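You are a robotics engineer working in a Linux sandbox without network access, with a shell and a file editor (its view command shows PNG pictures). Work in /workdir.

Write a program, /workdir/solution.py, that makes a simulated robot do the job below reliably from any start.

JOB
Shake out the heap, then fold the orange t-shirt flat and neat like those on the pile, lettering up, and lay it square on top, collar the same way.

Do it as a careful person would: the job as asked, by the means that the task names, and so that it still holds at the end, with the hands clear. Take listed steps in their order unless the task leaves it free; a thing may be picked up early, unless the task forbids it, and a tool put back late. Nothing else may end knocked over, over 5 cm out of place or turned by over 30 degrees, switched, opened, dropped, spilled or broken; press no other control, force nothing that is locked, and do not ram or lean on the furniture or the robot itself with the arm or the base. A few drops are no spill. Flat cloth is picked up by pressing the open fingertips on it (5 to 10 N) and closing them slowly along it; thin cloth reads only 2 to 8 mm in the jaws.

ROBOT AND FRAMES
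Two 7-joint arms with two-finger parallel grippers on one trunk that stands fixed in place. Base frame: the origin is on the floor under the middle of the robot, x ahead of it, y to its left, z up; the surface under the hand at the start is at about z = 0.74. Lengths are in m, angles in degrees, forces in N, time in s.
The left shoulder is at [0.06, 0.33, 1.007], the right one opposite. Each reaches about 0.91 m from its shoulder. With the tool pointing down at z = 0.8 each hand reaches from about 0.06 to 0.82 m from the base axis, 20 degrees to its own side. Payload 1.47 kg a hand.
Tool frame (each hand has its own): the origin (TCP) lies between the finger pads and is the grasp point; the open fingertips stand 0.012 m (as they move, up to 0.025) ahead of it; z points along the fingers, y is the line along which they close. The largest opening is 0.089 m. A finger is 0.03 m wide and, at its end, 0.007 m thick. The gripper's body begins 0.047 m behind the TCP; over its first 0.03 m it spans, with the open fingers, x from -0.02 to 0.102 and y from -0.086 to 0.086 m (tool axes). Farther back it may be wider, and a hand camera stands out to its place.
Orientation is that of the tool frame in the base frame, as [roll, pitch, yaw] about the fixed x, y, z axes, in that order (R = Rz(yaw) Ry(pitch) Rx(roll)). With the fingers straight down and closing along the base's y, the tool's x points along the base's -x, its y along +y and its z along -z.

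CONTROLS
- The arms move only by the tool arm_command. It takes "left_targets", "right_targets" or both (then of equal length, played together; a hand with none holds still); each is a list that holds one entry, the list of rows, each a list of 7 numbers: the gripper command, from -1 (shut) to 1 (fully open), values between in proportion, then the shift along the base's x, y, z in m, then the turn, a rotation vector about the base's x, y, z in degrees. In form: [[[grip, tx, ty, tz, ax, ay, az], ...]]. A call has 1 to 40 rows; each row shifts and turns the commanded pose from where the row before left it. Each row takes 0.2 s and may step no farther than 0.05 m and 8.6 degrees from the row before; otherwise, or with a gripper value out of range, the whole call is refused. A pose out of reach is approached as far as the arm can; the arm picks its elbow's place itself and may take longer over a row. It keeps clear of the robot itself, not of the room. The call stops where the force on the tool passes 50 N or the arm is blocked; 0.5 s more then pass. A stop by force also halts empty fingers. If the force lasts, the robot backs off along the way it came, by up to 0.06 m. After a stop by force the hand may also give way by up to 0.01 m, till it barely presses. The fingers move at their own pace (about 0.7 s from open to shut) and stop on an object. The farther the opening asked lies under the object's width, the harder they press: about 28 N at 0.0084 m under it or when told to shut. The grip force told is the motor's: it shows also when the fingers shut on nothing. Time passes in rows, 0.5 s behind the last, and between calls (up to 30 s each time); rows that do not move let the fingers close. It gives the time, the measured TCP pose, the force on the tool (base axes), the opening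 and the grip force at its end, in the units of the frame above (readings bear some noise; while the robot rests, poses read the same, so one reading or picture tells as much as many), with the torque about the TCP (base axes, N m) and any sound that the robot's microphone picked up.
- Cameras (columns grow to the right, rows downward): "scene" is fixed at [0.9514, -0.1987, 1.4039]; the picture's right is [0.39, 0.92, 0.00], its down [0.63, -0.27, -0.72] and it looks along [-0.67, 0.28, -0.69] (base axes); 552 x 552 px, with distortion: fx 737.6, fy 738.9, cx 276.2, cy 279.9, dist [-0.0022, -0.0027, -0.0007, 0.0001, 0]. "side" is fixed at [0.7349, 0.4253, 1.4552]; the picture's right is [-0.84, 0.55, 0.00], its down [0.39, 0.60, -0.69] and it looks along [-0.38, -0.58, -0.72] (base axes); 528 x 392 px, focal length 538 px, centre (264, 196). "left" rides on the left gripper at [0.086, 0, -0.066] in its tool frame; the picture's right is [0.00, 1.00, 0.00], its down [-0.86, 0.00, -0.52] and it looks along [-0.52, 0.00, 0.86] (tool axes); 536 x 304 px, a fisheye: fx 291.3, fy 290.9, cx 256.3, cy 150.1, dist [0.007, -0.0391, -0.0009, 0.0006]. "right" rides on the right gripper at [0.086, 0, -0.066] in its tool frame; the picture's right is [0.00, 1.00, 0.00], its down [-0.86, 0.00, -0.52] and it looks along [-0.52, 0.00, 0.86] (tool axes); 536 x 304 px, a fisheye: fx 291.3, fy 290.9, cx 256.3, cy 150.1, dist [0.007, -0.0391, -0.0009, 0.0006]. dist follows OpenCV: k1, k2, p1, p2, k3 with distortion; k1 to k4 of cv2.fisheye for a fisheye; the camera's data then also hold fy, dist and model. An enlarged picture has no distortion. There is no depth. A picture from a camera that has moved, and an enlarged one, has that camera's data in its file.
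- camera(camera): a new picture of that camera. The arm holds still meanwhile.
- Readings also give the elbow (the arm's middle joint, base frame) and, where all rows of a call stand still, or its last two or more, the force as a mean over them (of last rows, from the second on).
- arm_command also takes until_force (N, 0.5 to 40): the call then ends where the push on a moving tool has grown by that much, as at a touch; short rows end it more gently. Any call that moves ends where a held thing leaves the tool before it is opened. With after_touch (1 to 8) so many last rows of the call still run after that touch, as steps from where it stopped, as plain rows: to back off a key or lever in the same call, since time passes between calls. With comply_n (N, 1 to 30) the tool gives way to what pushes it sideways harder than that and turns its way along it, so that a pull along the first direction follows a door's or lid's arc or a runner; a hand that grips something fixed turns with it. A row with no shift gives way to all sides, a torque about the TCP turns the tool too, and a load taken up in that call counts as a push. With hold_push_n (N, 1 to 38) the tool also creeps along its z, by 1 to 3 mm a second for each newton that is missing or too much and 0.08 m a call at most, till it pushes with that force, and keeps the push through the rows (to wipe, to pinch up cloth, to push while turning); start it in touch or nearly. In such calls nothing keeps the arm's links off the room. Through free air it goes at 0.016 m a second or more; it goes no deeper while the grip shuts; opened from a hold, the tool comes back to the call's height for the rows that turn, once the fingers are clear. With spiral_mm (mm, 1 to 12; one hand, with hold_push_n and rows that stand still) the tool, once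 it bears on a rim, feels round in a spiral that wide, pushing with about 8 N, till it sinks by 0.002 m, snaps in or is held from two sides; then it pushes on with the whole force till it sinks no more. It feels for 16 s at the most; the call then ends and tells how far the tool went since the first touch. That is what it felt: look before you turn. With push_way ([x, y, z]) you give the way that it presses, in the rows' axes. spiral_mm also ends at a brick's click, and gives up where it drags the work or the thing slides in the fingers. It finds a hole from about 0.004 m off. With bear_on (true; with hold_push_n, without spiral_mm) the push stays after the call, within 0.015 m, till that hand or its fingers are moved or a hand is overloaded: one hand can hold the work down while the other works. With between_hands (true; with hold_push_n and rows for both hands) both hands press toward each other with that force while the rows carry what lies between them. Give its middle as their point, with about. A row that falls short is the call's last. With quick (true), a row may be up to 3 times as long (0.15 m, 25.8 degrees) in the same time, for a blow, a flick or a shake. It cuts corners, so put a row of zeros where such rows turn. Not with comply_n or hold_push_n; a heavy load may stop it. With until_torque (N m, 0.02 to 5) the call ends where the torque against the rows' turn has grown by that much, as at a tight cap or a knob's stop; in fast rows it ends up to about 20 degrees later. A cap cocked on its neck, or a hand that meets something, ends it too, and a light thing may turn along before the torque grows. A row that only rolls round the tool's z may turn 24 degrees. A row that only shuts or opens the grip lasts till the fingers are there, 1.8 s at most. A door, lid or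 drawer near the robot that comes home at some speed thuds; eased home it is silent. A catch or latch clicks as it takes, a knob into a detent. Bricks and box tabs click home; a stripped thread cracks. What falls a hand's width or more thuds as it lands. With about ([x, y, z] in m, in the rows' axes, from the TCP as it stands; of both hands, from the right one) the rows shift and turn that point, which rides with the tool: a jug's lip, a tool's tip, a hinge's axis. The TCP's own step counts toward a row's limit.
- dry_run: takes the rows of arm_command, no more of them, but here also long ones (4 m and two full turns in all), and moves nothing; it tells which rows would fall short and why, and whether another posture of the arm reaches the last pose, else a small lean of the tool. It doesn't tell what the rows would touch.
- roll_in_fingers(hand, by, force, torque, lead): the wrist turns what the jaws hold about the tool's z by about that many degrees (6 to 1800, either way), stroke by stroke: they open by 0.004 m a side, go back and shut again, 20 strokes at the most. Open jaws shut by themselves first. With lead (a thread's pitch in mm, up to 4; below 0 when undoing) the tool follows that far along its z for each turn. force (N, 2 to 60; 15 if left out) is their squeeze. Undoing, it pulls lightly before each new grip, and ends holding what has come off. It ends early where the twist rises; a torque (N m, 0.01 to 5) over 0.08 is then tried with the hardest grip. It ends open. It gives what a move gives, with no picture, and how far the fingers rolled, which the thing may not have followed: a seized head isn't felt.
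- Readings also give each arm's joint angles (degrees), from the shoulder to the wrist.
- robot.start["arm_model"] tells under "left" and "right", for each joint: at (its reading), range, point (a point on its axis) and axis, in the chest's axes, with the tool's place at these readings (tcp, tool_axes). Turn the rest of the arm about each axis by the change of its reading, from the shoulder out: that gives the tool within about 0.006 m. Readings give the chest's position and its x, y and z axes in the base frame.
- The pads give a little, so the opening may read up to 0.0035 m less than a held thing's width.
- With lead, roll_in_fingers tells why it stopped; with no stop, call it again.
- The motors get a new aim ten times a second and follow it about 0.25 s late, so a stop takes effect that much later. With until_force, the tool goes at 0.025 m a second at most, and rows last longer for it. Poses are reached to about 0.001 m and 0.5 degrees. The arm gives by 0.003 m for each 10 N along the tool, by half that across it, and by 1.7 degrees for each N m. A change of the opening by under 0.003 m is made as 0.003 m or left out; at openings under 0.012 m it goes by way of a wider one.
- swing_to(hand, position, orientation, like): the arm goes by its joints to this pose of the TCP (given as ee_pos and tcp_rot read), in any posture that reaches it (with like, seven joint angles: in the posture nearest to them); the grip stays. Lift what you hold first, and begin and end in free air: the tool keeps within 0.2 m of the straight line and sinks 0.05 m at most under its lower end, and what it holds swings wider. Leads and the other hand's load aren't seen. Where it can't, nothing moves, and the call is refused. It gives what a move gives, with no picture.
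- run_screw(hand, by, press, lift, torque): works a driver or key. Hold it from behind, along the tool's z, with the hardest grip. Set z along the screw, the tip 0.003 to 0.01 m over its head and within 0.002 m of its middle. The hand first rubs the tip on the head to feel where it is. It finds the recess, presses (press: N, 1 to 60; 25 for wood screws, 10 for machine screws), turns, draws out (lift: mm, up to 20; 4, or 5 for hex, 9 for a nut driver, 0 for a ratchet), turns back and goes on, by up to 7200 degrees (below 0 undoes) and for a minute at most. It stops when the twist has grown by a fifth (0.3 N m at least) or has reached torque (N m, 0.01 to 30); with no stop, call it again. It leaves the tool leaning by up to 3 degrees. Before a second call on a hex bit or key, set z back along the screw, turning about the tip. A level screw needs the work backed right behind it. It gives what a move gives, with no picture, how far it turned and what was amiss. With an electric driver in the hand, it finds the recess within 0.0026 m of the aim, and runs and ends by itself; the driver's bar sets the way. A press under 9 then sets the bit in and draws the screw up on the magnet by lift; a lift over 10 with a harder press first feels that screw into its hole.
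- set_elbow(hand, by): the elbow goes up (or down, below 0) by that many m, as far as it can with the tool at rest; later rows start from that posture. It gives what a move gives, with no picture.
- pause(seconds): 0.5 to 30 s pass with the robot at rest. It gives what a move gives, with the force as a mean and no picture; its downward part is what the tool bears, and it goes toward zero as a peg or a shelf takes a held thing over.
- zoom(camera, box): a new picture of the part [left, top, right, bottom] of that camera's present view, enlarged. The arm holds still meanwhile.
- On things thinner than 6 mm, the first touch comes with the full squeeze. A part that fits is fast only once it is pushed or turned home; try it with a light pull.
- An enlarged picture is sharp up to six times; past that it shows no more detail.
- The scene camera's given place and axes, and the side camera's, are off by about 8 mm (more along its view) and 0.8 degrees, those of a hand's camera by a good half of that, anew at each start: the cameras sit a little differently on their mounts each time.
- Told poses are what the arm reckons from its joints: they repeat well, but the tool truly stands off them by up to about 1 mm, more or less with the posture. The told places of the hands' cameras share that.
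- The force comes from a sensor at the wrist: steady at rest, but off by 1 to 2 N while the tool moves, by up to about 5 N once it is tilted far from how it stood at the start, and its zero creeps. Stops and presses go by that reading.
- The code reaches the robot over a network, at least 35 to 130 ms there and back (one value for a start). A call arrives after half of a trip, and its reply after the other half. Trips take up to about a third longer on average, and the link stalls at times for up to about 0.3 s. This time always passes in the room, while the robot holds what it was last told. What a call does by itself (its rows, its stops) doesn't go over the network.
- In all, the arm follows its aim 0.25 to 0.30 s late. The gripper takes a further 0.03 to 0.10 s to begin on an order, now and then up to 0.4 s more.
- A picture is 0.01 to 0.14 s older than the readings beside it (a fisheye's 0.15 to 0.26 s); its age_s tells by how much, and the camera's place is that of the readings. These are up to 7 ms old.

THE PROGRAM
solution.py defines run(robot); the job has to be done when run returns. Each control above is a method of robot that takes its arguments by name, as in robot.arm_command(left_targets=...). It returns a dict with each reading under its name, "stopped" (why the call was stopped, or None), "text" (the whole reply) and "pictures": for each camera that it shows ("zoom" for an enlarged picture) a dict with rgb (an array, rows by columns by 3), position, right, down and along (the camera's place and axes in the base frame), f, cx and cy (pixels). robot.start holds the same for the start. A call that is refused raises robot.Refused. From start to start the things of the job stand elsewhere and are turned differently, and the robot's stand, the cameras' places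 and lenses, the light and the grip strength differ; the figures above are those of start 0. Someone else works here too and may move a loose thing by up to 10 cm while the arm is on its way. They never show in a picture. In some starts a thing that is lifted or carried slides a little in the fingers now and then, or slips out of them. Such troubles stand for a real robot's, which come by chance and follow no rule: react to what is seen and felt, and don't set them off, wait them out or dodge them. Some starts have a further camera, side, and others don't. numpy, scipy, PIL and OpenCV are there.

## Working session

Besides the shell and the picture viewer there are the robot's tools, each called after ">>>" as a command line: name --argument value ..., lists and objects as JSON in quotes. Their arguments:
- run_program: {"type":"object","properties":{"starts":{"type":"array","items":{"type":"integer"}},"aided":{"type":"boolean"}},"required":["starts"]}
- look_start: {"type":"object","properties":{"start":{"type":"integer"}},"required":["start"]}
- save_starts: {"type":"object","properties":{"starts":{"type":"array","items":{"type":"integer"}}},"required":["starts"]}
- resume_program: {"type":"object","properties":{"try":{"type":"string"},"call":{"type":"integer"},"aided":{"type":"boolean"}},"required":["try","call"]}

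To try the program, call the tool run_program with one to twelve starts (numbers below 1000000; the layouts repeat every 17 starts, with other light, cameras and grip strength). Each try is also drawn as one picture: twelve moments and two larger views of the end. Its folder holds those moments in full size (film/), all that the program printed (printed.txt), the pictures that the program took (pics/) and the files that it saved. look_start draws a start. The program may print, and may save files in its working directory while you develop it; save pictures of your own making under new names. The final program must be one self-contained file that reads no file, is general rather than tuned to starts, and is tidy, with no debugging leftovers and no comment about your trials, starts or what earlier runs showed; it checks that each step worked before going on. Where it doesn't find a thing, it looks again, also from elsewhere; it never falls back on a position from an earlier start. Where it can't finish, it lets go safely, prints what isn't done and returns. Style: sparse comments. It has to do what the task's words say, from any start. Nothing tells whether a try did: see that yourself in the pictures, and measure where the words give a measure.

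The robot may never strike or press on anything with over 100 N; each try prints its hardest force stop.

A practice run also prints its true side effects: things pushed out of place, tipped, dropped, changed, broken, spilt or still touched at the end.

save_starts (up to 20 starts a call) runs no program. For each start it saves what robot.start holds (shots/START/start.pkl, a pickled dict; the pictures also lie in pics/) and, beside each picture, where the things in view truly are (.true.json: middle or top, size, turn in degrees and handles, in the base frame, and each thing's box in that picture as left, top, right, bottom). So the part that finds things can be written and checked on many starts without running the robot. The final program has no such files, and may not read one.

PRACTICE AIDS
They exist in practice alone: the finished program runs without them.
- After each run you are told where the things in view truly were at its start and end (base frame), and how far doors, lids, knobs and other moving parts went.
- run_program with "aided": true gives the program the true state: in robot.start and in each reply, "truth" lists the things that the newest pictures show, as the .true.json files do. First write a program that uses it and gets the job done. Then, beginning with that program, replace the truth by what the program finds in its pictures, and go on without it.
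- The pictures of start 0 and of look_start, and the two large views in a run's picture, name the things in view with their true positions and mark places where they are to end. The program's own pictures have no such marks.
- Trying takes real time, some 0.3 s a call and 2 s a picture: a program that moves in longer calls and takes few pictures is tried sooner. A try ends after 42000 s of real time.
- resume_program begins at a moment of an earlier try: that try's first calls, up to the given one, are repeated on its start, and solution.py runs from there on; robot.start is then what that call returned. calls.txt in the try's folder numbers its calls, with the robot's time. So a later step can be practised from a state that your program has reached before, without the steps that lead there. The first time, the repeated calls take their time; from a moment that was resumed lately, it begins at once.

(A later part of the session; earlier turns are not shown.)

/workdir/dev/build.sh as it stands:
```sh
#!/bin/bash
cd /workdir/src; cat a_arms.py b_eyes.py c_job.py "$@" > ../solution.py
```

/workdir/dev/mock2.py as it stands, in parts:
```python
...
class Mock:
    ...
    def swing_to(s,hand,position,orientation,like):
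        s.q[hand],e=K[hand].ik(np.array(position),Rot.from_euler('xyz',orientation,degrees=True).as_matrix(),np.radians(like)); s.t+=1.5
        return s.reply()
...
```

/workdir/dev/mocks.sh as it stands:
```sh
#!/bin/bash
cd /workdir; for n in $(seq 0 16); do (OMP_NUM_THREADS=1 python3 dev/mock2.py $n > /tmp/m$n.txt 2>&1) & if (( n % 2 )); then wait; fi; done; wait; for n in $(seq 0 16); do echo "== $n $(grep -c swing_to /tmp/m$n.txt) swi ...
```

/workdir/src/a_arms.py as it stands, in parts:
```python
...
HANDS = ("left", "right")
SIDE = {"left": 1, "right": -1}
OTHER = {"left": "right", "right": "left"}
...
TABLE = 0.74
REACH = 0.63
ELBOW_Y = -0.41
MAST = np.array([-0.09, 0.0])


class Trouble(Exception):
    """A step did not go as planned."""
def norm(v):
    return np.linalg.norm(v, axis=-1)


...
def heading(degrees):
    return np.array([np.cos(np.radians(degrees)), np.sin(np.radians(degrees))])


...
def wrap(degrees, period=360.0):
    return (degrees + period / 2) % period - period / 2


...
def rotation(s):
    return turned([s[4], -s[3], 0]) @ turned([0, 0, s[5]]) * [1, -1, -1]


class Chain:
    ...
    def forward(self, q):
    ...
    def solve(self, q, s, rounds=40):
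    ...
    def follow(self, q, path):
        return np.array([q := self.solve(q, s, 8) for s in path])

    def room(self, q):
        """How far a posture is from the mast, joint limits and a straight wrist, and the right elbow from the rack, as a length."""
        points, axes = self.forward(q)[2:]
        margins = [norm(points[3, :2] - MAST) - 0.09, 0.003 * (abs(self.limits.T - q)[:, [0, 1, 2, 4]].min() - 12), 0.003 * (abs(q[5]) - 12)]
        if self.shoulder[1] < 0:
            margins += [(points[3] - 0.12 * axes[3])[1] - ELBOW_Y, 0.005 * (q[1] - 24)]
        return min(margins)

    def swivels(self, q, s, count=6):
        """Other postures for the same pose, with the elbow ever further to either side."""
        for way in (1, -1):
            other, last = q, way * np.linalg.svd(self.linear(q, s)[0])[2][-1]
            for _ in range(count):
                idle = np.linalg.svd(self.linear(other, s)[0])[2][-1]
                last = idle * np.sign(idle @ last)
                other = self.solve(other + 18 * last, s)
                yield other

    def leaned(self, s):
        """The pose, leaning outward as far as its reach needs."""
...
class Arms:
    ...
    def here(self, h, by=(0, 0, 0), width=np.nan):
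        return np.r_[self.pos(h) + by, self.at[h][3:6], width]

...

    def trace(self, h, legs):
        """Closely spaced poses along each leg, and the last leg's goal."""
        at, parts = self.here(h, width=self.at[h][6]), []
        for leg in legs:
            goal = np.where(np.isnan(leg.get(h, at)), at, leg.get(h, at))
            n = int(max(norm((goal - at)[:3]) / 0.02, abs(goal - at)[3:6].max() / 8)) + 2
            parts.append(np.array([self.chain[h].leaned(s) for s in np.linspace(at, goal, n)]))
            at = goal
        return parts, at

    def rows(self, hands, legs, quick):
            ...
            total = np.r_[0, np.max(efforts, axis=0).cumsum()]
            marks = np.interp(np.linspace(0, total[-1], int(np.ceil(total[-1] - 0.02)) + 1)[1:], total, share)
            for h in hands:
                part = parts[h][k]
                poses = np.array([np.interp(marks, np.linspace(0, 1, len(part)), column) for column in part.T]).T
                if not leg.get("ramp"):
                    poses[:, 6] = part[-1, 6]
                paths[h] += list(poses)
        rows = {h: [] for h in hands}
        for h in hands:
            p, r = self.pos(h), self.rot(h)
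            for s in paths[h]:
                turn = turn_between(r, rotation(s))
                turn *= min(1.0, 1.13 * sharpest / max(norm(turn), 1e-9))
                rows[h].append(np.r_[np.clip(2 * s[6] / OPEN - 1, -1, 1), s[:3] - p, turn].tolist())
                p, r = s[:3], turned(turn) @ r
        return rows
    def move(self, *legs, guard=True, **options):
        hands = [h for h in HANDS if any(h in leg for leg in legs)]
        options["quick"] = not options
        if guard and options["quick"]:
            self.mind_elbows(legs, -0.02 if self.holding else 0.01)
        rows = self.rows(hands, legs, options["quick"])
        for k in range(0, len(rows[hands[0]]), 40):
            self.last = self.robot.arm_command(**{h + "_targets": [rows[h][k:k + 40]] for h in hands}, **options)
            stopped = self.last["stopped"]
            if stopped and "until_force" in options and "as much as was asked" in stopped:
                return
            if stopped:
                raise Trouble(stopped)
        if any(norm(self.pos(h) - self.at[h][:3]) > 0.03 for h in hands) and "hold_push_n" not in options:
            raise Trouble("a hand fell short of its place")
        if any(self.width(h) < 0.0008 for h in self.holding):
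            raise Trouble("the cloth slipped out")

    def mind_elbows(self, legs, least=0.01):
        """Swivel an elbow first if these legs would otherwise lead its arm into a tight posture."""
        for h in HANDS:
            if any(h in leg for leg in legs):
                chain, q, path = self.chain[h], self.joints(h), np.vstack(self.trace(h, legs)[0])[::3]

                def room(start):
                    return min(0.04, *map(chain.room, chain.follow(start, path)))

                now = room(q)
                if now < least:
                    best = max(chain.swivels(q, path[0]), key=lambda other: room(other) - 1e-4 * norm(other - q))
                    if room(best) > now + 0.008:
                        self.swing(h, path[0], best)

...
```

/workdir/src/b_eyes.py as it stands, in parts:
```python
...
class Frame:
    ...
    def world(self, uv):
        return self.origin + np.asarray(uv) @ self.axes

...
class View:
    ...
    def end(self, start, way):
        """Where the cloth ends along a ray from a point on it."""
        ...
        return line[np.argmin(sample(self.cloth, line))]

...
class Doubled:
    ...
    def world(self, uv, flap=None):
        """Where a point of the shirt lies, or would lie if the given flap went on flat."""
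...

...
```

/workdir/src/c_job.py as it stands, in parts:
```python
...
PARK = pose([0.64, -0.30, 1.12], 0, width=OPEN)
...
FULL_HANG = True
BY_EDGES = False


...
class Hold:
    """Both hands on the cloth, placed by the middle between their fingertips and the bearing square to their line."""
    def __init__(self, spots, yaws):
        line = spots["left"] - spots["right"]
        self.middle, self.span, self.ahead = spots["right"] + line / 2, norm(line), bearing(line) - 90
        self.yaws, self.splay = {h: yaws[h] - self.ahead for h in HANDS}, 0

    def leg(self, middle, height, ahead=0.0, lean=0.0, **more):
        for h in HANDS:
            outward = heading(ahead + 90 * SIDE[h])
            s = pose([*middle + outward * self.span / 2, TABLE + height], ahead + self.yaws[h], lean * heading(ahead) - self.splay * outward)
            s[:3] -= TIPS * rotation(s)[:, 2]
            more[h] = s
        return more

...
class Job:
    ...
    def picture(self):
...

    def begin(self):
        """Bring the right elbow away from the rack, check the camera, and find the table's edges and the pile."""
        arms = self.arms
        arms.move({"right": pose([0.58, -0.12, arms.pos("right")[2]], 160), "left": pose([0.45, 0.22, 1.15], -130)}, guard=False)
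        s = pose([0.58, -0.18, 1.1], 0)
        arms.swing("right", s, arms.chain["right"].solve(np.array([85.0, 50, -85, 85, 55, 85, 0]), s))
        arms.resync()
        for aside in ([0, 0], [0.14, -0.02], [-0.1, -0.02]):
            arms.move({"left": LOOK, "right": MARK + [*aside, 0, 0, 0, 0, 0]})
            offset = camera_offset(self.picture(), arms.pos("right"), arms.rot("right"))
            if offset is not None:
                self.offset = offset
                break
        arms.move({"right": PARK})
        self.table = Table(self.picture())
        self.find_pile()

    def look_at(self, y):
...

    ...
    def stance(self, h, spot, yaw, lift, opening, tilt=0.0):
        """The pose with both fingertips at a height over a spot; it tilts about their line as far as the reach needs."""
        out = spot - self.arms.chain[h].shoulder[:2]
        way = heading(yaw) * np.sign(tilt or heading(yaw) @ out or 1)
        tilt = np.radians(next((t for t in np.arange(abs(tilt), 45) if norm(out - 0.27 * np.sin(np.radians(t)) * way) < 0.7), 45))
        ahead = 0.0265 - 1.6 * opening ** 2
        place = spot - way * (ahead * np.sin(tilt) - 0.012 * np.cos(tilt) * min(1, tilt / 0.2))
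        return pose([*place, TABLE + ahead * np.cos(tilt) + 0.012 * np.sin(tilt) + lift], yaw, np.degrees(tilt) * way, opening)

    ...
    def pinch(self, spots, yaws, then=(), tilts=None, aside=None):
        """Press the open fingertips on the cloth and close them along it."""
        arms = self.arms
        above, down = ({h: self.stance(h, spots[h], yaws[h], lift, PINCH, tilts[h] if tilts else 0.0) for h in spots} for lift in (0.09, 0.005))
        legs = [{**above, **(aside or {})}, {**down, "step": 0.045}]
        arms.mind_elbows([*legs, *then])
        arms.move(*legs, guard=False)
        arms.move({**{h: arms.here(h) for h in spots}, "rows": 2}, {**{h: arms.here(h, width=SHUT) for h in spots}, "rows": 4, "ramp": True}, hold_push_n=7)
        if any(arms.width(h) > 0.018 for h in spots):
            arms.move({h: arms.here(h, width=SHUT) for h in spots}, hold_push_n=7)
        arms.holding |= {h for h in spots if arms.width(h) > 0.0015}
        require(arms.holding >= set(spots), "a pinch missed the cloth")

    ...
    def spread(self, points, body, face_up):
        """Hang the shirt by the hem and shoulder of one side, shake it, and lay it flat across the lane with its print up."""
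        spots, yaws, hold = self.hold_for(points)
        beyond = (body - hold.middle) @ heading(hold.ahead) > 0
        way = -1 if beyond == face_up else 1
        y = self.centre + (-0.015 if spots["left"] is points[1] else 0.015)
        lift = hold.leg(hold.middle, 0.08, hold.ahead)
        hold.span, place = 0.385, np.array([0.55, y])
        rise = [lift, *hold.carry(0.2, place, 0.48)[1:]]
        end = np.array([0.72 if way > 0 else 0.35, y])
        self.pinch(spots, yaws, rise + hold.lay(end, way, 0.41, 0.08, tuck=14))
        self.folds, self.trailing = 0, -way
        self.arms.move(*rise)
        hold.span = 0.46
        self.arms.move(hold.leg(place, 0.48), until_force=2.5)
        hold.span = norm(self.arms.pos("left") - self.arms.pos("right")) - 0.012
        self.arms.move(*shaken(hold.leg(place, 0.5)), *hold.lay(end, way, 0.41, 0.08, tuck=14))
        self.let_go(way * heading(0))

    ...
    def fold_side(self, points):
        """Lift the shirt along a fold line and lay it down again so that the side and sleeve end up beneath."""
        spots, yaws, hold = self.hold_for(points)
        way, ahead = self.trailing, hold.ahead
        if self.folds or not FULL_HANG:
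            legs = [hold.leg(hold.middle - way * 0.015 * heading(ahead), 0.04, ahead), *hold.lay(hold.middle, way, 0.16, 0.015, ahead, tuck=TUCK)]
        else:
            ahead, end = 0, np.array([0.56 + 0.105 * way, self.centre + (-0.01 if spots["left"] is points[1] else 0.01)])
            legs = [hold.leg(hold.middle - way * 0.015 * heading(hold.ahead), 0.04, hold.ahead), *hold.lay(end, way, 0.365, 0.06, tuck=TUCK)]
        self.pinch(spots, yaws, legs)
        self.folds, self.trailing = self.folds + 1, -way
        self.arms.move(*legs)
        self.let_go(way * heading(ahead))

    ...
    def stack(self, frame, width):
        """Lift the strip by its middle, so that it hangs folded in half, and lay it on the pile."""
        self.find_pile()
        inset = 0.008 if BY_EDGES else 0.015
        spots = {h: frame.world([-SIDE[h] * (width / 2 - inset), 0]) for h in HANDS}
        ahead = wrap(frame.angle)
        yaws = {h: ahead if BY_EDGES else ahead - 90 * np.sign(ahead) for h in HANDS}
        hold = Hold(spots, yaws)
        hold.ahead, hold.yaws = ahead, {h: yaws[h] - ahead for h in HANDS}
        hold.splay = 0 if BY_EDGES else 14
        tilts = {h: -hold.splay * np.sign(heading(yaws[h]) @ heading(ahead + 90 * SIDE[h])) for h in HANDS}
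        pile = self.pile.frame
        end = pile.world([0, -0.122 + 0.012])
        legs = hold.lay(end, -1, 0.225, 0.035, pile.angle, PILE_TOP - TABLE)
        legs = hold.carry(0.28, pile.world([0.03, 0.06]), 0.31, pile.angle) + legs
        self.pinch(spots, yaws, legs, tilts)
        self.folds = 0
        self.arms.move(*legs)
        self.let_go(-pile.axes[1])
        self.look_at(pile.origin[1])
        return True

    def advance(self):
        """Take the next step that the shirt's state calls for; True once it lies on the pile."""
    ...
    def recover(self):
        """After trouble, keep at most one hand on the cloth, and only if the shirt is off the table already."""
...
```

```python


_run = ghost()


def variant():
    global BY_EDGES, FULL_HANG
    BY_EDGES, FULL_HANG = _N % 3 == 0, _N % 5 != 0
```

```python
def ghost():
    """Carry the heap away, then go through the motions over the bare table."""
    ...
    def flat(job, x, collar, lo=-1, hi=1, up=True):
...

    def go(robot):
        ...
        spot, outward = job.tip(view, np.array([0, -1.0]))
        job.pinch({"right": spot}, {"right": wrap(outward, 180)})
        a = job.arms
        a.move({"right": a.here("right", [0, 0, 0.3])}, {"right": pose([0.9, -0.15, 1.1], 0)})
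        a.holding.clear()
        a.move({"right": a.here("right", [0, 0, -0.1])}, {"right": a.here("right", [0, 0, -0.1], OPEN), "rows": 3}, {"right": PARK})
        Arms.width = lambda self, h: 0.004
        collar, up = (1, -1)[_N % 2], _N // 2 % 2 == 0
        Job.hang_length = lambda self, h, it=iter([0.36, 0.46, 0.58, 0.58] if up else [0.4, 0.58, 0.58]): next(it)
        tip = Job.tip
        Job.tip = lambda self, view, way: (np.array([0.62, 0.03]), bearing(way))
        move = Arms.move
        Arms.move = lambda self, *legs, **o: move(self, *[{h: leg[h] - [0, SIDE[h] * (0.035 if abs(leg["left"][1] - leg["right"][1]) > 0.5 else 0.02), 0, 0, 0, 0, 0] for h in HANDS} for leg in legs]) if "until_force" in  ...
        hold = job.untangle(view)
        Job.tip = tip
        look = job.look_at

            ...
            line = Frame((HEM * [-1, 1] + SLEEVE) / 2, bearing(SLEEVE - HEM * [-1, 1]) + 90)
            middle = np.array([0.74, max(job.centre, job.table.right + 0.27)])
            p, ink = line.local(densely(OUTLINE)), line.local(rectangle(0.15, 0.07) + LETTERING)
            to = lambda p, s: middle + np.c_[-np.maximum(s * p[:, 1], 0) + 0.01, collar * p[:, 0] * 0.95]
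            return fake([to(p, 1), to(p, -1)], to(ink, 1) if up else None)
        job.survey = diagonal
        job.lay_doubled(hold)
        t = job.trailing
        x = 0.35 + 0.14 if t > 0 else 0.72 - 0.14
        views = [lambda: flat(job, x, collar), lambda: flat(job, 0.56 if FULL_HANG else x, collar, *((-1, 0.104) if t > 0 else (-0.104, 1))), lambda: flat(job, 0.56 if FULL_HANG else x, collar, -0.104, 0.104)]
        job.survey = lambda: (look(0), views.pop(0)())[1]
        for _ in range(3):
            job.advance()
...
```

```bash
cd /workdir; python3 - <<'E'
s=open('src/a_arms.py').read()
old=s[s.index('    def room(self, q):'):s.index('    def swivels(self')]
new='''    def room(self, q):
        """How far a posture is from the mast, joint limits and straight joints, and the right elbow from the rack, as a length."""
        points, axes = self.forward(q)[2:]
        angles = [abs(self.limits.T - q)[:, [0, 1, 2, 4]].min() - 12, q[3] - 42, abs(q[5]) - 12]
        margins = [norm(points[3, :2] - MAST) - 0.09, 0.003 * min(angles)]
        if self.shoulder[1] < 0:
            margins += [(points[3] - 0.12 * axes[3])[1] - ELBOW_Y, 0.005 * (q[1] - 24)]
        return min(margins)

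    def body(self, q):
        """Points along the forearm and the hand."""
        tcp, frame, points, axes = self.forward(q)
        return np.vstack([points[3] - 0.09 * axes[3], np.linspace(points[3], points[5], 8), tcp - np.outer([0.1, 0.17, 0.25], frame[:, 2])])

'''
s=s.replace(old,new)
old=s[s.index('    def trace(self'):s.index('        rows = {h: [] for h in hands}')]
new='''    def trace(self, hands, legs):
        """Closely spaced poses of the hands along each leg, and their last goals."""
        at, parts = {h: self.here(h, width=self.at[h][6]) for h in hands}, []
        for leg in legs:
            goal = {h: np.where(np.isnan(leg.get(h, at[h])), at[h], leg.get(h, at[h])) for h in hands}
            n = 2 + int(max(max(norm(way[:3]) / 0.02, abs(way[3:6]).max() / 8) for way in (goal[h] - at[h] for h in hands)))
            parts.append({h: np.array([self.chain[h].leaned(s) for s in np.linspace(at[h], goal[h], n)]) for h in hands})
            at = goal
        return parts, at

    def rows(self, hands, legs, quick):
        """Rows for each hand, slow enough for its joints."""
        longest, sharpest = (0.12, 22.0) if quick else (0.045, 7.5)
        (parts, goals), q, paths = self.trace(hands, legs), {h: self.joints(h) for h in hands}, {h: [] for h in hands}
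        self.at.update(goals)
        for leg, part in zip(legs, parts):
            efforts = []
            for h in hands:
                joints, step = self.chain[h].follow(q[h], part[h]), np.diff(part[h], axis=0)
                q[h] = joints[-1]
                efforts += [norm(step[:, :3]) / leg.get("step", longest), np.hypot(norm(step[:, 3:5]), step[:, 5]) / sharpest,
                            abs(np.diff(joints, axis=0))[:, :4].max(1) / 18, np.full(len(step), leg.get("rows", 0.5) / len(step))]
            total = np.r_[0, np.max(efforts, axis=0).cumsum()]
            marks = np.linspace(0, total[-1], int(np.ceil(total[-1] - 0.02)) + 1)[1:]
            for h in hands:
                poses = np.array([np.interp(marks, total, column) for column in part[h].T]).T
                if not leg.get("ramp"):
                    poses[:, 6] = part[h][-1, 6]
                paths[h] += list(poses)
'''
s=s.replace(old,new)
old=s[s.index('    def mind_elbows(self'):]
new='''    def mind_elbows(self, legs, least=0.01, shortcut=False):
        """Swing the arms to better postures if these legs would lead them into tight ones; with shortcut, to the first leg's end."""
        parts = self.trace(HANDS, legs)[0]
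        paths = {h: np.vstack([part[h][:0:-3][::-1] for part in parts]) for h in HANDS}
        joints = {h: self.chain[h].follow(self.joints(h), paths[h]) for h in HANDS}
        hands = [h for h in HANDS if any(h in leg for leg in legs)]

        def room(h, own):
            bodies = [np.array([self.chain[g].body(q) for q in qs]) for g, qs in ((h, own), (OTHER[h], joints[OTHER[h]]))]
            return min(0.04, norm(bodies[0][:, :, None] - bodies[1][:, None]).min() - 0.125, *map(self.chain[h].room, own))

        if all(room(h, joints[h]) >= least for h in hands):
            return
        skip = len(parts[0]["left"][:0:-3]) if shortcut else 0
        for h in HANDS:
            first = (parts[0][h][-1], joints[h][skip - 1]) if shortcut else (parts[0][h][0], self.joints(h))
            paths[h], joints[h] = np.vstack([first[0], paths[h][skip:]]), np.vstack([first[1], joints[h][skip:]])
        for h in sorted(hands, key=lambda h: -paths[h][0, 0]):
            chain, q, now = self.chain[h], joints[h][0], room(h, joints[h])
            if now < 0.02:
                options = [chain.follow(other, paths[h]) for other in chain.swivels(q, paths[h][0])]
                best = max(options, key=lambda own: room(h, own) - 1e-4 * norm(own[0] - q))
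                if room(h, best) > now + 0.006:
                    joints[h] = best
            if norm(joints[h][0] - self.joints(h)) > 10:
                self.swing(h, paths[h][0], joints[h][0])

    def swing(self, h, s, q):
        angles = Rotation.from_matrix(rotation(s)).as_euler("xyz", degrees=True)
        try:
            self.last = self.robot.swing_to(hand=h, position=s[:3].tolist(), orientation=angles.tolist(), like=q.tolist())
        except self.robot.Refused:
            return
        if self.last["stopped"]:
            raise Trouble(self.last["stopped"])
        self.at[h] = np.r_[s[:6], self.at[h][6]]
'''
s=s.replace(old,new)
s=s.replace("REACH = 0.63","REACH = 0.625")
open('src/a_arms.py','w').write(s)

s=open('src/c_job.py').read()
s=s.replace("arms.mind_elbows([*legs, *then])","arms.mind_elbows([*legs, *then], shortcut=True)")
old=s[s.index("        way = heading(yaw) * np.sign(tilt or"):s.index("        ahead = 0.0265")]
new='''        way = heading(yaw) * np.sign(heading(yaw) @ out or 1)
        tilt = np.radians(next((t for t in np.arange(tilt, 45) if norm(out - 0.27 * np.sin(np.radians(t)) * way) < 0.69), 45))
'''
s=s.replace(old,new)
s=s.replace('''self.yaws, self.splay = {h: yaws[h] - self.ahead for h in HANDS}, 0''','''self.yaws, self.splay = {h: yaws[h] - self.ahead for h in HANDS}, dict.fromkeys(HANDS, 0)''')
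s=s.replace("- self.splay * outward)","- self.splay[h] * outward)")
old=s[s.index("        inset = 0.008 if BY_EDGES"):s.index("        pile = self.pile.frame\n")]
new='''        spots = {h: frame.world([-SIDE[h] * (width / 2 - 0.015), 0]) for h in HANDS}
        ahead = wrap(frame.angle)
        yaws = dict.fromkeys(HANDS, ahead - 90 * np.sign(ahead))
        hold = Hold(spots, yaws)
        hold.ahead, hold.yaws = ahead, {h: yaws[h] - ahead for h in HANDS}
        hold.splay = tilts = {h: 16 * (spots[h][0] < frame.origin[0]) for h in HANDS}
'''
s=s.replace(old,new)
s=s.replace("0.72 if way > 0 else 0.35","0.71 if way > 0 else 0.38").replace("0.56 + 0.105 * way","0.545 + 0.105 * way")
s=s.replace("BY_EDGES = False\n","")
open('src/c_job.py','w').write(s)
s=open('src/y_ghost.py').read()
s=s.replace("0.56 if","0.545 if").replace("0.35 + 0.14","0.38 + 0.14").replace("0.72 - 0.14","0.71 - 0.14")
open('src/y_ghost.py','w').write(s)
open('src/v_ghost.py','w').write('''

_run = ghost()
''')
E
dev/build.sh z_dev.py y_ghost.py v_ghost.py; dev/mocks.sh; sed -n '/^> stack/,$p' /tmp/m2.txt | cut -c1-150
```

```text
== 0 5 swings [79 t=131.3] zoom left [] cpu 12.721260786056519
== 1 7 swings [81 t=132.9] zoom left [] cpu 14.845812797546387
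[78 t=129.3] arm_command 24 {} 
    ! left row 3 at limit [175. -60. -92.  54. -67.  99.  54.]
    ! left row 3 short 0.003 at [0.65 0.02 1.05]
== 2 4 swings [72 t=119.4] zoom left [] cpu 12.277120351791382
[68 t=113.9] arm_command 26 {} 
    ! right row 25 at limit [ 67.  60.  -3.  55.   3.  48. 175.]
[69 t=115.7] arm_command 6 {} 
    ! right row 5 at limit [ 75.  51. -11.  54.  11.  55. 175.]
== 3 3 swings [71 t=118.3] zoom left [] cpu 11.540728330612183
== 4 5 swings [79 t=131.5] zoom left [] cpu 14.539560317993164
== 5 9 swings [83 t=134.7] zoom left [] cpu 16.46007776260376
[78 t=123.5] arm_command 3 {} 
    ! left row 0 short 0.002 at [ 0.65 -0.    0.85]
    ! left row 2 at limit [174. -87. -94.  63. -86.  88.  60.]
[79 t=125.3] arm_command 6 {'hold_push_n': 7} 
    ! left row 5 at limit [174. -87. -94.  63. -86.  88.  60.]
[80 t=131.1] arm_command 26 {} 
    ! left row 3 at limit [175. -60. -92.  56. -67.  96.  56.]
    ! left row 3 short 0.007 at [ 0.65 -0.    1.05]
== 6 4 swings [68 t=118.4] zoom left [] cpu 9.858335018157959
[64 t=112.7] arm_command 24 {} 
    ! right row 23 at limit [ 83.  60. -30.  54.  27.  70. 175.]
[65 t=114.7] arm_command 7 {} 
    ! right row 6 at limit [ 93.  53. -43.  55.  35.  75. 175.]
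== 7 5 swings [73 t=118.5] zoom left [] cpu 11.0644850730896
== 8 6 swings [80 t=132.8] zoom left [] cpu 14.38705062866211
[76 t=127.3] arm_command 25 {} 
    ! right row 24 at limit [ 50.  43.  26.  85. -21.  57. 175.]
[77 t=129.1] arm_command 6 {} 
    ! right row 5 at limit [ 56.  33.  23.  81. -13.  69. 174.]
[79 t=132.8] arm_command 8 {} 
    ! ELBOW row 5 [ 0.16 -0.35  1.31] [ 0.15 -0.24  1.27] [ 66.  20. -65.  84.  18.  88.  17.]
== 9 6 swings [80 t=131.0] zoom left [] cpu 15.92085886001587
== 10 4 swings [72 t=119.8] zoom left [] cpu 13.125562906265259
== 11 5 swings [73 t=119.1] zoom left [] cpu 12.747436285018921
== 12 5 swings [75 t=129.1] zoom left [] cpu 12.096088409423828
== 13 7 swings [77 t=130.7] zoom left [] cpu 14.443341970443726
[74 t=126.9] arm_command 23 {} 
    ! left row 3 at limit [175. -60. -92.  54. -67.  99.  54.]
    ! left row 3 short 0.004 at [0.65 0.01 1.05]
== 14 4 swings [68 t=118.2] zoom left [] cpu 12.33111572265625
[67 t=118.2] arm_command 8 {} 
    ! ELBOW row 4 [ 0.15 -0.35  1.32] [ 0.12 -0.24  1.28] [ 82.  17. -72.  92.  16.  83.  34.]
== 15 5 swings [73 t=121.3] zoom left [] cpu 15.257742881774902
[69 t=116.0] arm_command 24 {} 
    ! left row 3 at limit [175. -60. -92.  54. -67.  99.  54.]
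    ! left row 3 short 0.004 at [0.65 0.02 1.05]
== 16 6 swings [80 t=132.4] zoom left [] cpu 13.573973178863525
[76 t=127.1] arm_command 24 {} 
    ! right row 23 at limit [ 46.  48.  26.  76. -22.  61. 174.]
[77 t=128.9] arm_command 6 {} 
    ! right row 4 at limit [ 52.  40.  23.  77. -16.  67. 174.]
[79 t=132.4] arm_command 7 {} 
    ! ELBOW row 4 [ 0.16 -0.35  1.31] [ 0.15 -0.24  1.28] [ 66.  19. -61.  85.  17.  86.  25.]
> stack ('Frame', [0.533, -0.012], 92.999) 0.21
> find_pile
[60 t=101.3] arm_command 4 {} 
    l p=[0.44, 0.416, 1.35] w=0.0890 f=[0, 0, 0] q=[36, -28, -29, 82, -16, 92, 2] 
    r p=[0.64, -0.3, 1.12] w=0.0890 f=[0, 0, 0] q=[36, 37, -63, 56, 33, 103, -13] room 0.041
[61 t=101.3] zoom left []
  = Pile {'frame': ('Frame', [0.511, 0.416], -20.659), 'width': 0.227, 'length': 0.228, 'whole': np.False_, 'corners': [[0.353, 0.345], [0.582, 0.259]
[62 t=102.1] arm_command 1 {} 
    l p=[0.44, 0.416, 1.35] w=0.0890 f=[0, 0, 0] q=[36, -28, -29, 82, -16, 92, 2] 
    r p=[0.64, -0.3, 1.12] w=0.0890 f=[0, 0, 0] q=[36, 37, -63, 56, 33, 103, -13] room 0.041
[63 t=102.1] zoom left []
  = Pile {'frame': ('Frame', [0.511, 0.416], -20.659), 'width': 0.227, 'length': 0.228, 'whole': np.False_, 'corners': [[0.353, 0.345], [0.582, 0.259]
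> pinch {'left': [0.443, -0.017], 'right': [0.623, -0.008]} {'left': 2.999, 'right': 2.999}
[64 t=103.6] swing_to 0 {'hand': 'right'} 
    l p=[0.44, 0.416, 1.35] w=0.0890 f=[0, 0, 0] q=[36, -28, -29, 82, -16, 92, 2] 
    r p=[0.623, -0.008, 0.853] w=0.0890 f=[0, 0, 0] q=[18, 43, 18, 76, -13, 63, 34] room 0.066
[65 t=105.1] swing_to 0 {'hand': 'left'} 
    l p=[0.448, -0.017, 0.856] w=0.0890 f=[0, 0, 0] q=[43, 12, 2, 125, -22, 34, 65] 
    r p=[0.623, -0.008, 0.853] w=0.0890 f=[0, 0, 0] q=[18, 43, 18, 76, -13, 63, 34] room 0.066
[66 t=106.3] arm_command 3 {} 
    l p=[0.448, -0.017, 0.771] w=0.0450 f=[0, 0, 0] q=[45, 23, -2, 126, -30, 22, 73] 
    r p=[0.623, -0.008, 0.768] w=0.0450 f=[0, 0, 0] q=[18, 50, 16, 79, -15, 54, 35] room 0.072
[67 t=108.1] arm_command 6 {'hold_push_n': 7} 
    l p=[0.448, -0.017, 0.771] w=0.0040 f=[0, 0, 0] q=[45, 23, -2, 126, -30, 22, 73] 
    r p=[0.623, -0.008, 0.768] w=0.0040 f=[0, 0, 0] q=[18, 50, 16, 79, -15, 54, 35] room 0.072
[68 t=113.9] arm_command 26 {} 
    l p=[0.442, 0.546, 0.819] w=0.0040 f=[0, 0, 0] q=[19, 28, -57, 120, 35, 64, -169] 
    r p=[0.376, 0.37, 0.82] w=0.0040 f=[0, 0, 0] q=[67, 60, -3, 55, 3, 48, 175] room 0.038
    ! right row 25 at limit [ 67.  60.  -3.  55.   3.  48. 175.]
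[69 t=115.7] arm_command 6 {} 
    l p=[0.404, 0.56, 0.929] w=0.0500 f=[0, 0, 0] q=[32, 8, -73, 119, 16, 74, -158] 
    r p=[0.338, 0.384, 0.93] w=0.0500 f=[0, 0, 0] q=[75, 51, -11, 54, 11, 55, 175] room 0.037
    ! right row 5 at limit [ 75.  51. -11.  54.  11.  55. 175.]
[70 t=117.2] swing_to 0 {'hand': 'right'} 
    l p=[0.404, 0.56, 0.929] w=0.0500 f=[0, 0, 0] q=[32, 8, -73, 119, 16, 74, -158] 
    r p=[0.338, 0.384, 0.93] w=0.0500 f=[0, 0, 0] q=[95, 68, -70, 51, 68, 71, 158] room 0.026
[71 t=119.4] arm_command 8 {} 
    l p=[0.44, 0.416, 1.35] w=0.0890 f=[0, 0, 0] q=[8, -23, -15, 83, -2, 90, -8] 
    r p=[0.64, -0.3, 1.12] w=0.0890 f=[0, 0, 0] q=[36, 37, -64, 56, 34, 103, -13] room 0.041
[72 t=119.4] zoom left []
  = stack True
cpu 12.277120351791382
```

```bash
cd /workdir; python3 - <<'E'
s=open('src/a_arms.py').read()
s=s.replace("angles = [abs(self.limits.T - q)[:, [0, 1, 2, 4]].min() - 12, q[3] - 42, abs(q[5]) - 12]","angles = [*abs(self.limits.T - q).min(0) - [15, 10, 15, 3, 10, 10, 0], q[3] - 42, abs(q[5]) - 12]")
s=s.replace('''    def swing(self, h, s, q):''','''    def settle(self, h):
        """Return an arm's elbow to its usual place if it has wandered."""
        s = self.here(h)
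        usual = self.chain[h].solve(USUAL[h], s)
        if norm(usual - self.joints(h)) > 25:
            self.swing(h, s, usual)

    def swing(self, h, s, q):''')
s=s.replace('''MAST = np.array([-0.09, 0.0])
''','''MAST = np.array([-0.09, 0.0])
USUAL = {"left": np.array([35.0, 0, 0, 60, 0, 98, 20]), "right": np.array([41.0, 45, -81, 55, 47, 108, -18])}
''')
open('src/a_arms.py','w').write(s)
s=open('src/c_job.py').read()
s=s.replace('''"right": PARK})
        return self.picture()''','''"right": PARK})
        for h in HANDS:
            self.arms.settle(h)
        return self.picture()''')
s=s.replace('''        ahead = wrap(frame.angle)
        yaws = dict.fromkeys(HANDS, ahead - 90 * np.sign(ahead))
''','''        ahead = wrap(frame.angle)
        yaws = dict.fromkeys(HANDS, ahead - 90 * np.sign(ahead))
        yaws["right"] += np.clip(10 - self.pile.frame.angle, 0, 36) * (ahead > 0)
''')
open('src/c_job.py','w').write(s)
E
dev/build.sh z_dev.py y_ghost.py v_ghost.py; dev/mocks.sh; sed -n '/^> fold_line/,$p' /tmp/m1.txt | cut -c1-150
```

```text
== 0 8 swings [82 t=135.8] zoom left [] cpu 12.685667037963867
== 1 11 swings [85 t=138.7] zoom left [] cpu 11.495192527770996
== 2 5 swings [73 t=120.9] zoom left [] cpu 8.24173641204834
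== 3 6 swings [74 t=122.6] zoom left [] cpu 8.260289907455444
== 4 8 swings [82 t=136.0] zoom left [] cpu 9.96078610420227
== 5 14 swings [88 t=143.8] zoom left [] cpu 10.966261625289917
== 6 8 swings [72 t=124.4] zoom left [] cpu 8.941147327423096
[69 t=121.4] arm_command 8 {} 
    ! ELBOW row 6 [ 0.36 -0.43  1.06] [ 0.29 -0.44  1.16] [-36.  63. 113.  69. -69. 118.  51.]
== 7 6 swings [74 t=120.0] zoom left [] cpu 9.668802738189697
== 8 9 swings [83 t=137.3] zoom left [] cpu 9.60416054725647
[80 t=134.3] arm_command 8 {} 
    ! ELBOW row 7 [ 0.34 -0.46  1.11] [ 0.27 -0.41  1.2 ] [-34.  49.  89.  54. -55. 112.  26.]
== 9 4 swings [78 t=130.6] zoom left [] cpu 8.195291519165039
== 10 6 swings [74 t=122.8] zoom left [] cpu 7.801252841949463
== 11 5 swings [73 t=119.1] zoom left [] cpu 8.087191104888916
== 12 8 swings [78 t=133.6] zoom left [] cpu 8.4485502243042
== 13 13 swings [83 t=139.9] zoom left [] cpu 8.11033320426941
== 14 8 swings [72 t=124.0] zoom left [] cpu 9.270168542861938
[69 t=121.0] arm_command 7 {} 
    ! ELBOW row 6 [ 0.35 -0.44  1.09] [ 0.28 -0.41  1.19] [-33.  54.  97.  53. -62. 116.  28.]
== 15 6 swings [74 t=121.8] zoom left [] cpu 9.924093246459961
== 16 9 swings [83 t=136.9] zoom left [] cpu 9.00405502319336
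> fold_line ('View', 0.176, 685)
  = place [('Frame', [0.517, 0.242], 273.0), 0.978]
  = lettering [-0.002, 0.364]
  = edge [[0.012, -0.178], 0.001]
  = share 0.993
  = fold_line [[0.625, 0.225], [0.646, -0.183]]
> fold_side [[0.625, 0.225], [0.646, -0.183]]
> pinch {'left': [0.625, 0.225], 'right': [0.646, -0.183]} {'left': 92.921, 'right': -87.079}
[56 t=92.1] arm_command 8 {} 
    l p=[0.626, 0.225, 0.768] w=0.0450 f=[0, 0, 0] q=[23, 36, -14, 102, 12, 43, 96] 
    r p=[0.646, -0.183, 0.768] w=0.0450 f=[0, 0, 0] q=[60, 66, -66, 90, 64, 69, 68] room 0.126
[57 t=93.9] arm_command 6 {'hold_push_n': 7} 
    l p=[0.626, 0.225, 0.768] w=0.0040 f=[0, 0, 0] q=[23, 36, -14, 102, 12, 43, 96] 
    r p=[0.646, -0.183, 0.768] w=0.0040 f=[0, 0, 0] q=[60, 66, -66, 90, 64, 69, 68] room 0.126
[58 t=98.7] arm_command 21 {} 
    l p=[0.66, 0.218, 0.778] w=0.0040 f=[0, 0, 0] q=[17, 60, -15, 56, 16, 86, 93] 
    r p=[0.66, -0.191, 0.778] w=0.0040 f=[0, 0, 0] q=[35, 72, -57, 53, 53, 96, 82] room 0.032
[59 t=100.5] arm_command 6 {} 
    l p=[0.7, 0.218, 0.888] w=0.0500 f=[0, 0, 0] q=[17, 50, -17, 56, 16, 84, 93] 
    r p=[0.7, -0.191, 0.888] w=0.0500 f=[0, 0, 0] q=[36, 63, -61, 53, 53, 94, 82] room 0.033
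[60 t=102.3] arm_command 6 {} 
    l p=[0.44, 0.0, 1.35] w=0.0890 f=[0, 0, 0] q=[50, 6, 2, 55, -24, 97, 45] 
    r p=[0.64, -0.3, 1.12] w=0.0890 f=[0, 0, 0] q=[36, 36, -61, 56, 32, 102, -12] room 0.042
[61 t=103.8] swing_to 0 {'hand': 'right'} 
    l p=[0.44, 0.0, 1.35] w=0.0890 f=[0, 0, 0] q=[50, 6, 2, 55, -24, 97, 45] 
    r p=[0.64, -0.3, 1.12] w=0.0890 f=[0, 0, 0] q=[40, 45, -81, 54, 47, 108, -18] room 0.037
[62 t=103.8] zoom left []
> fold_line ('View', 0.137, 686)
  = place [('Frame', [0.48, 0.241], 271.0), 0.852]
  = place [('Frame', [0.55, 0.245], 272.0), 0.976]
  = lettering [-0.004, 0.367]
  = edge [[-0.026, 0.181], 0.001]
  = share 0.95
  = edge [[-0.018, -0.1], 0.001]
  = fold_line [[0.443, 0.216], [0.465, -0.195]]
> fold_side [[0.443, 0.216], [0.465, -0.195]]
> pinch {'left': [0.443, 0.216], 'right': [0.465, -0.195]} {'left': 93.051, 'right': -86.949}
[63 t=105.3] swing_to 0 {'hand': 'right'} 
    l p=[0.44, 0.0, 1.35] w=0.0890 f=[0, 0, 0] q=[50, 6, 2, 55, -24, 97, 45] 
    r p=[0.465, -0.196, 0.853] w=0.0890 f=[0, 0, 0] q=[100, 71, -98, 129, 70, 84, 57] room 0.073
[64 t=106.8] swing_to 0 {'hand': 'left'} 
    l p=[0.443, 0.216, 0.853] w=0.0890 f=[0, 0, 0] q=[98, -18, -81, 140, -25, 46, 129] 
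    r p=[0.465, -0.196, 0.853] w=0.0890 f=[0, 0, 0] q=[100, 71, -98, 129, 70, 84, 57] room 0.073
[65 t=108.2] arm_command 4 {} 
    l p=[0.443, 0.216, 0.768] w=0.0450 f=[0, 0, 0] q=[132, -22, -119, 142, -37, 33, 137] 
    r p=[0.465, -0.195, 0.768] w=0.0450 f=[0, 0, 0] q=[97, 75, -86, 131, 81, 77, 55] room 0.080
[66 t=110.0] arm_command 6 {'hold_push_n': 7} 
    l p=[0.443, 0.216, 0.768] w=0.0040 f=[0, 0, 0] q=[132, -22, -119, 142, -37, 33, 137] 
    r p=[0.465, -0.195, 0.768] w=0.0040 f=[0, 0, 0] q=[97, 75, -86, 131, 81, 77, 55] room 0.080
[67 t=113.2] arm_command 13 {} 
    l p=[0.439, 0.216, 0.78] w=0.0040 f=[0, 0, 0] q=[129, -12, -117, 150, -43, 20, 144] 
    r p=[0.461, -0.196, 0.78] w=0.0040 f=[0, 0, 0] q=[107, 75, -87, 140, 89, 69, 53] room 0.037
[68 t=115.2] arm_command 7 {} 
    l p=[0.399, 0.214, 0.89] w=0.0500 f=[0, 0, 0] q=[74, -35, -53, 152, -44, 49, 146] 
    r p=[0.421, -0.198, 0.89] w=0.0500 f=[0, 0, 0] q=[118, 73, -109, 144, 71, 78, 58] room 0.001
[69 t=117.0] arm_command 6 {} 
    l p=[0.44, -0.0, 1.35] w=0.0890 f=[0, 0, 0] q=[99, 9, -57, 55, -13, 95, 40] 
    r p=[0.64, -0.3, 1.12] w=0.0890 f=[0, 0, 0] q=[39, 42, -75, 55, 43, 107, -17] room 0.039
[70 t=118.5] swing_to 0 {'hand': 'left'} 
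    l p=[0.44, 0.0, 1.35] w=0.0890 f=[0, 0, 0] q=[47, 11, 8, 45, -26, 104, 44] 
    r p=[0.64, -0.3, 1.12] w=0.0890 f=[0, 0, 0] q=[39, 42, -75, 55, 43, 107, -17] room 0.039
[71 t=118.5] zoom left []
> middle_line ('View', 0.097, 686)
  = place [('Frame', [0.547, 0.242], 273.0), 0.971]
  = lettering [0.0, 0.364]
  = edge [[-0.001, 0.108], 0.001]
  = edge [[-0.001, -0.103], 0.001]
  = middle_line [('Frame', [0.557, 0.013], -86.947), 0.21]
> stack ('Frame', [0.557, 0.013], -86.947) 0.21
> find_pile
[72 t=119.9] arm_command 4 {} 
    l p=[0.44, 0.402, 1.35] w=0.0890 f=[0, 0, 0] q=[32, -27, -26, 83, -14, 92, 2] 
    r p=[0.64, -0.3, 1.12] w=0.0890 f=[0, 0, 0] q=[39, 42, -75, 55, 43, 107, -17] room 0.039
[73 t=119.9] zoom left []
  = Pile {'frame': ('Frame', [0.5, 0.402], 8.13), 'width': 0.213, 'length': 0.231, 'whole': np.False_, 'corners': [[0.394, 0.271], [0.638, 0.306], [0.
[74 t=120.7] arm_command 1 {} 
    l p=[0.44, 0.402, 1.35] w=0.0890 f=[0, 0, 0] q=[32, -27, -26, 83, -14, 92, 2] 
    r p=[0.64, -0.3, 1.12] w=0.0890 f=[0, 0, 0] q=[39, 42, -75, 55, 43, 107, -17] room 0.039
[75 t=120.7] zoom left []
  = Pile {'frame': ('Frame', [0.5, 0.402], 8.13), 'width': 0.213, 'length': 0.231, 'whole': np.False_, 'corners': [[0.394, 0.271], [0.638, 0.306], [0.
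> pinch {'left': [0.647, 0.018], 'right': [0.467, 0.009]} {'left': 3.053, 'right': 3.053}
[76 t=122.2] swing_to 0 {'hand': 'left'} 
    l p=[0.647, 0.018, 0.853] w=0.0890 f=[0, 0, 0] q=[1, 55, 47, 68, -39, 73, 49] 
    r p=[0.64, -0.3, 1.12] w=0.0890 f=[0, 0, 0] q=[39, 42, -75, 55, 43, 107, -17] room 0.039
[77 t=123.7] swing_to 0 {'hand': 'right'} 
    l p=[0.647, 0.018, 0.853] w=0.0890 f=[0, 0, 0] q=[1, 55, 47, 68, -39, 73, 49] 
    r p=[0.472, 0.009, 0.856] w=0.0890 f=[0, 0, 0] q=[112, 100, -105, 118, 94, 92, -7] room 0.009
[78 t=124.9] arm_command 3 {} 
    l p=[0.647, 0.018, 0.768] w=0.0450 f=[0, 0, 0] q=[1, 62, 44, 71, -43, 64, 51] 
    r p=[0.472, 0.009, 0.771] w=0.0450 f=[0, 0, 0] q=[115, 106, -95, 119, 103, 86, -6] room 0.004
[79 t=126.7] arm_command 6 {'hold_push_n': 7} 
    l p=[0.647, 0.018, 0.768] w=0.0040 f=[0, 0, 0] q=[1, 62, 44, 71, -43, 64, 51] 
    r p=[0.472, 0.009, 0.771] w=0.0040 f=[0, 0, 0] q=[115, 106, -95, 119, 103, 86, -6] room 0.004
[80 t=132.1] arm_command 24 {} 
    l p=[0.378, 0.476, 0.82] w=0.0040 f=[0, 0, 0] q=[-59, -9, 35, 152, 9, 35, 67] 
    r p=[0.404, 0.29, 0.819] w=0.0040 f=[0, 0, 0] q=[97, 87, -93, 70, 103, 88, -71] room 0.064
[81 t=133.9] arm_command 6 {} 
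    l p=[0.338, 0.47, 0.93] w=0.0500 f=[0, 0, 0] q=[-54, -32, 26, 150, 15, 61, 58] 
    r p=[0.365, 0.284, 0.929] w=0.0500 f=[0, 0, 0] q=[103, 78, -99, 73, 97, 97, -68] room 0.054
[82 t=135.7] arm_command 6 {} 
    l p=[0.44, 0.402, 1.35] w=0.0890 f=[0, 0, 0] q=[-28, -22, 7, 83, 13, 91, -17] 
    r p=[0.64, -0.3, 1.12] w=0.0890 f=[0, 0, 0] q=[38, 58, -105, 53, 71, 120, -24] room 0.032
[83 t=137.2] swing_to 0 {'hand': 'left'} 
    l p=[0.44, 0.402, 1.35] w=0.0890 f=[0, 0, 0] q=[22, -25, -21, 83, -9, 91, -2] 
    r p=[0.64, -0.3, 1.12] w=0.0890 f=[0, 0, 0] q=[38, 58, -105, 53, 71, 120, -24] room 0.032
[84 t=138.7] swing_to 0 {'hand': 'right'} 
    l p=[0.44, 0.402, 1.35] w=0.0890 f=[0, 0, 0] q=[22, -25, -21, 83, -9, 91, -2] 
    r p=[0.64, -0.3, 1.12] w=0.0890 f=[0, 0, 0] q=[40, 45, -81, 54, 47, 108, -18] room 0.037
[85 t=138.7] zoom left []
  = stack True
cpu 11.495192527770996
```

```bash
cd /workdir; python3 - <<'E'
s=open('src/a_arms.py').read()
s=s.replace("options = [chain.follow(other, paths[h]) for other in chain.swivels(q, paths[h][0])]","options = [chain.follow(other, paths[h]) for other in (*chain.swivels(q, paths[h][0]), chain.solve(USUAL[h], paths[h][0]))]")
s=s.replace("self.mind_elbows(legs, -0.02 if self.holding else 0.01)","self.mind_elbows(legs, -0.02 if self.holding else 0.01, shortcut=len(legs) == 1 and not self.holding)")
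open('src/a_arms.py','w').write(s)
s=open('src/y_ghost.py').read()
s=s.replace('''        Job.hang_length =''','''        if ONLY_STACK:
            for collar in (collar, -collar):
                job.folds = 2
                job.survey = lambda: (job.look_at(0), flat(job, 0.545, collar, -0.104, 0.104))[1]
                try:
                    job.advance()
                except Trouble:
                    job.recover()
            return
        Job.hang_length =''')
open('src/y_ghost.py','w').write("\nONLY_STACK = False\n"+s)
open('src/v_ghost2.py','w').write('''

ONLY_STACK = True
_run = ghost()
''')
E
dev/build.sh z_dev.py y_ghost.py v_ghost.py; dev/mocks.sh;  dev/build.sh z_dev.py y_ghost.py v_ghost2.py; dev/mocks.sh
```

```text
== 0 10 swings [84 t=137.6] zoom left [] cpu 8.945844173431396
== 1 11 swings [85 t=138.7] zoom left [] cpu 9.303251266479492
== 2 7 swings [75 t=122.5] zoom left [] cpu 7.5815749168396
== 3 7 swings [75 t=123.1] zoom left [] cpu 6.9816343784332275
== 4 11 swings [85 t=138.5] zoom left [] cpu 10.331047058105469
== 5 12 swings [86 t=139.6] zoom left [] cpu 8.84822416305542
== 6 9 swings [73 t=124.5] zoom left [] cpu 7.217686414718628
== 7 6 swings [74 t=120.0] zoom left [] cpu 7.297264337539673
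== 8 12 swings [86 t=139.4] zoom left [] cpu 7.862303972244263
== 9 4 swings [78 t=130.6] zoom left [] cpu 6.661271810531616
== 10 7 swings [75 t=123.1] zoom left [] cpu 6.7371954917907715
== 11 5 swings [73 t=119.1] zoom left [] cpu 7.2572715282440186
== 12 11 swings [81 t=135.5] zoom left [] cpu 6.7823803424835205
== 13 11 swings [81 t=135.7] zoom left [] cpu 6.761402606964111
== 14 9 swings [73 t=124.3] zoom left [] cpu 8.967106103897095
== 15 6 swings [74 t=121.8] zoom left [] cpu 8.796378374099731
== 16 10 swings [84 t=136.2] zoom left [] cpu 9.968475103378296
== 0 11 swings [54 t=65.5] zoom left [] cpu 7.996992588043213
== 1 12 swings [55 t=66.6] zoom left [] cpu 9.703864812850952
== 2 9 swings [52 t=62.5] zoom left [] cpu 7.737350940704346
== 3 11 swings [54 t=65.1] zoom left [] cpu 6.35676646232605
== 4 11 swings [54 t=66.3] zoom left [] cpu 7.868656635284424
[47 t=51.9] arm_command 3 {} 
    ! right row 2 at limit [ 114.  118. -100.  124.  111.   97.   -6.]
[48 t=53.7] arm_command 6 {'hold_push_n': 7} 
    ! right row 5 at limit [ 114.  118. -100.  124.  111.   97.   -6.]
== 5 11 swings [54 t=65.5] zoom left [] cpu 6.623901128768921
== 6 8 swings [45 t=59.8] zoom left [] cpu 6.954770565032959
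== 7 9 swings [52 t=61.9] zoom left [] cpu 5.6815345287323
== 8 8 swings [51 t=62.2] zoom left [] cpu 6.428639650344849
== 9 10 swings [53 t=63.0] zoom left [] cpu 8.280290842056274
== 10 10 swings [53 t=64.0] zoom left [] cpu 6.911258697509766
== 11 10 swings [53 t=63.4] zoom left [] cpu 8.08394980430603
== 12 10 swings [47 t=61.4] zoom left [] cpu 5.773837327957153
== 13 10 swings [47 t=61.2] zoom left [] cpu 5.396813869476318
== 14 8 swings [45 t=59.2] zoom left [] cpu 5.117748498916626
== 15 12 swings [55 t=66.4] zoom left [] cpu 5.8135271072387695
== 16 7 swings [50 t=59.5] zoom left [] cpu 4.389172077178955
```

```bash
cd /workdir; python3 - <<'E'
s=open('src/a_arms.py').read()
s=s.replace('''        tcp, frame, points, axes = self.forward(q)
        return np.vstack([points[3] - 0.09 * axes[3], np.linspace''','''        tcp, frame, points = self.forward(q)[:3]
        return np.vstack([np.linspace''')
open('src/a_arms.py','w').write(s)
E
dev/build.sh z_dev.py y_ghost.py v_ghost2.py; dev/mocks.sh | grep -v ==
```

```text
[47 t=51.9] arm_command 3 {} 
    ! right row 2 at limit [ 114.  118. -100.  124.  111.   97.   -6.]
[48 t=53.7] arm_command 6 {'hold_push_n': 7} 
    ! right row 5 at limit [ 114.  118. -100.  124.  111.   97.   -6.]
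```

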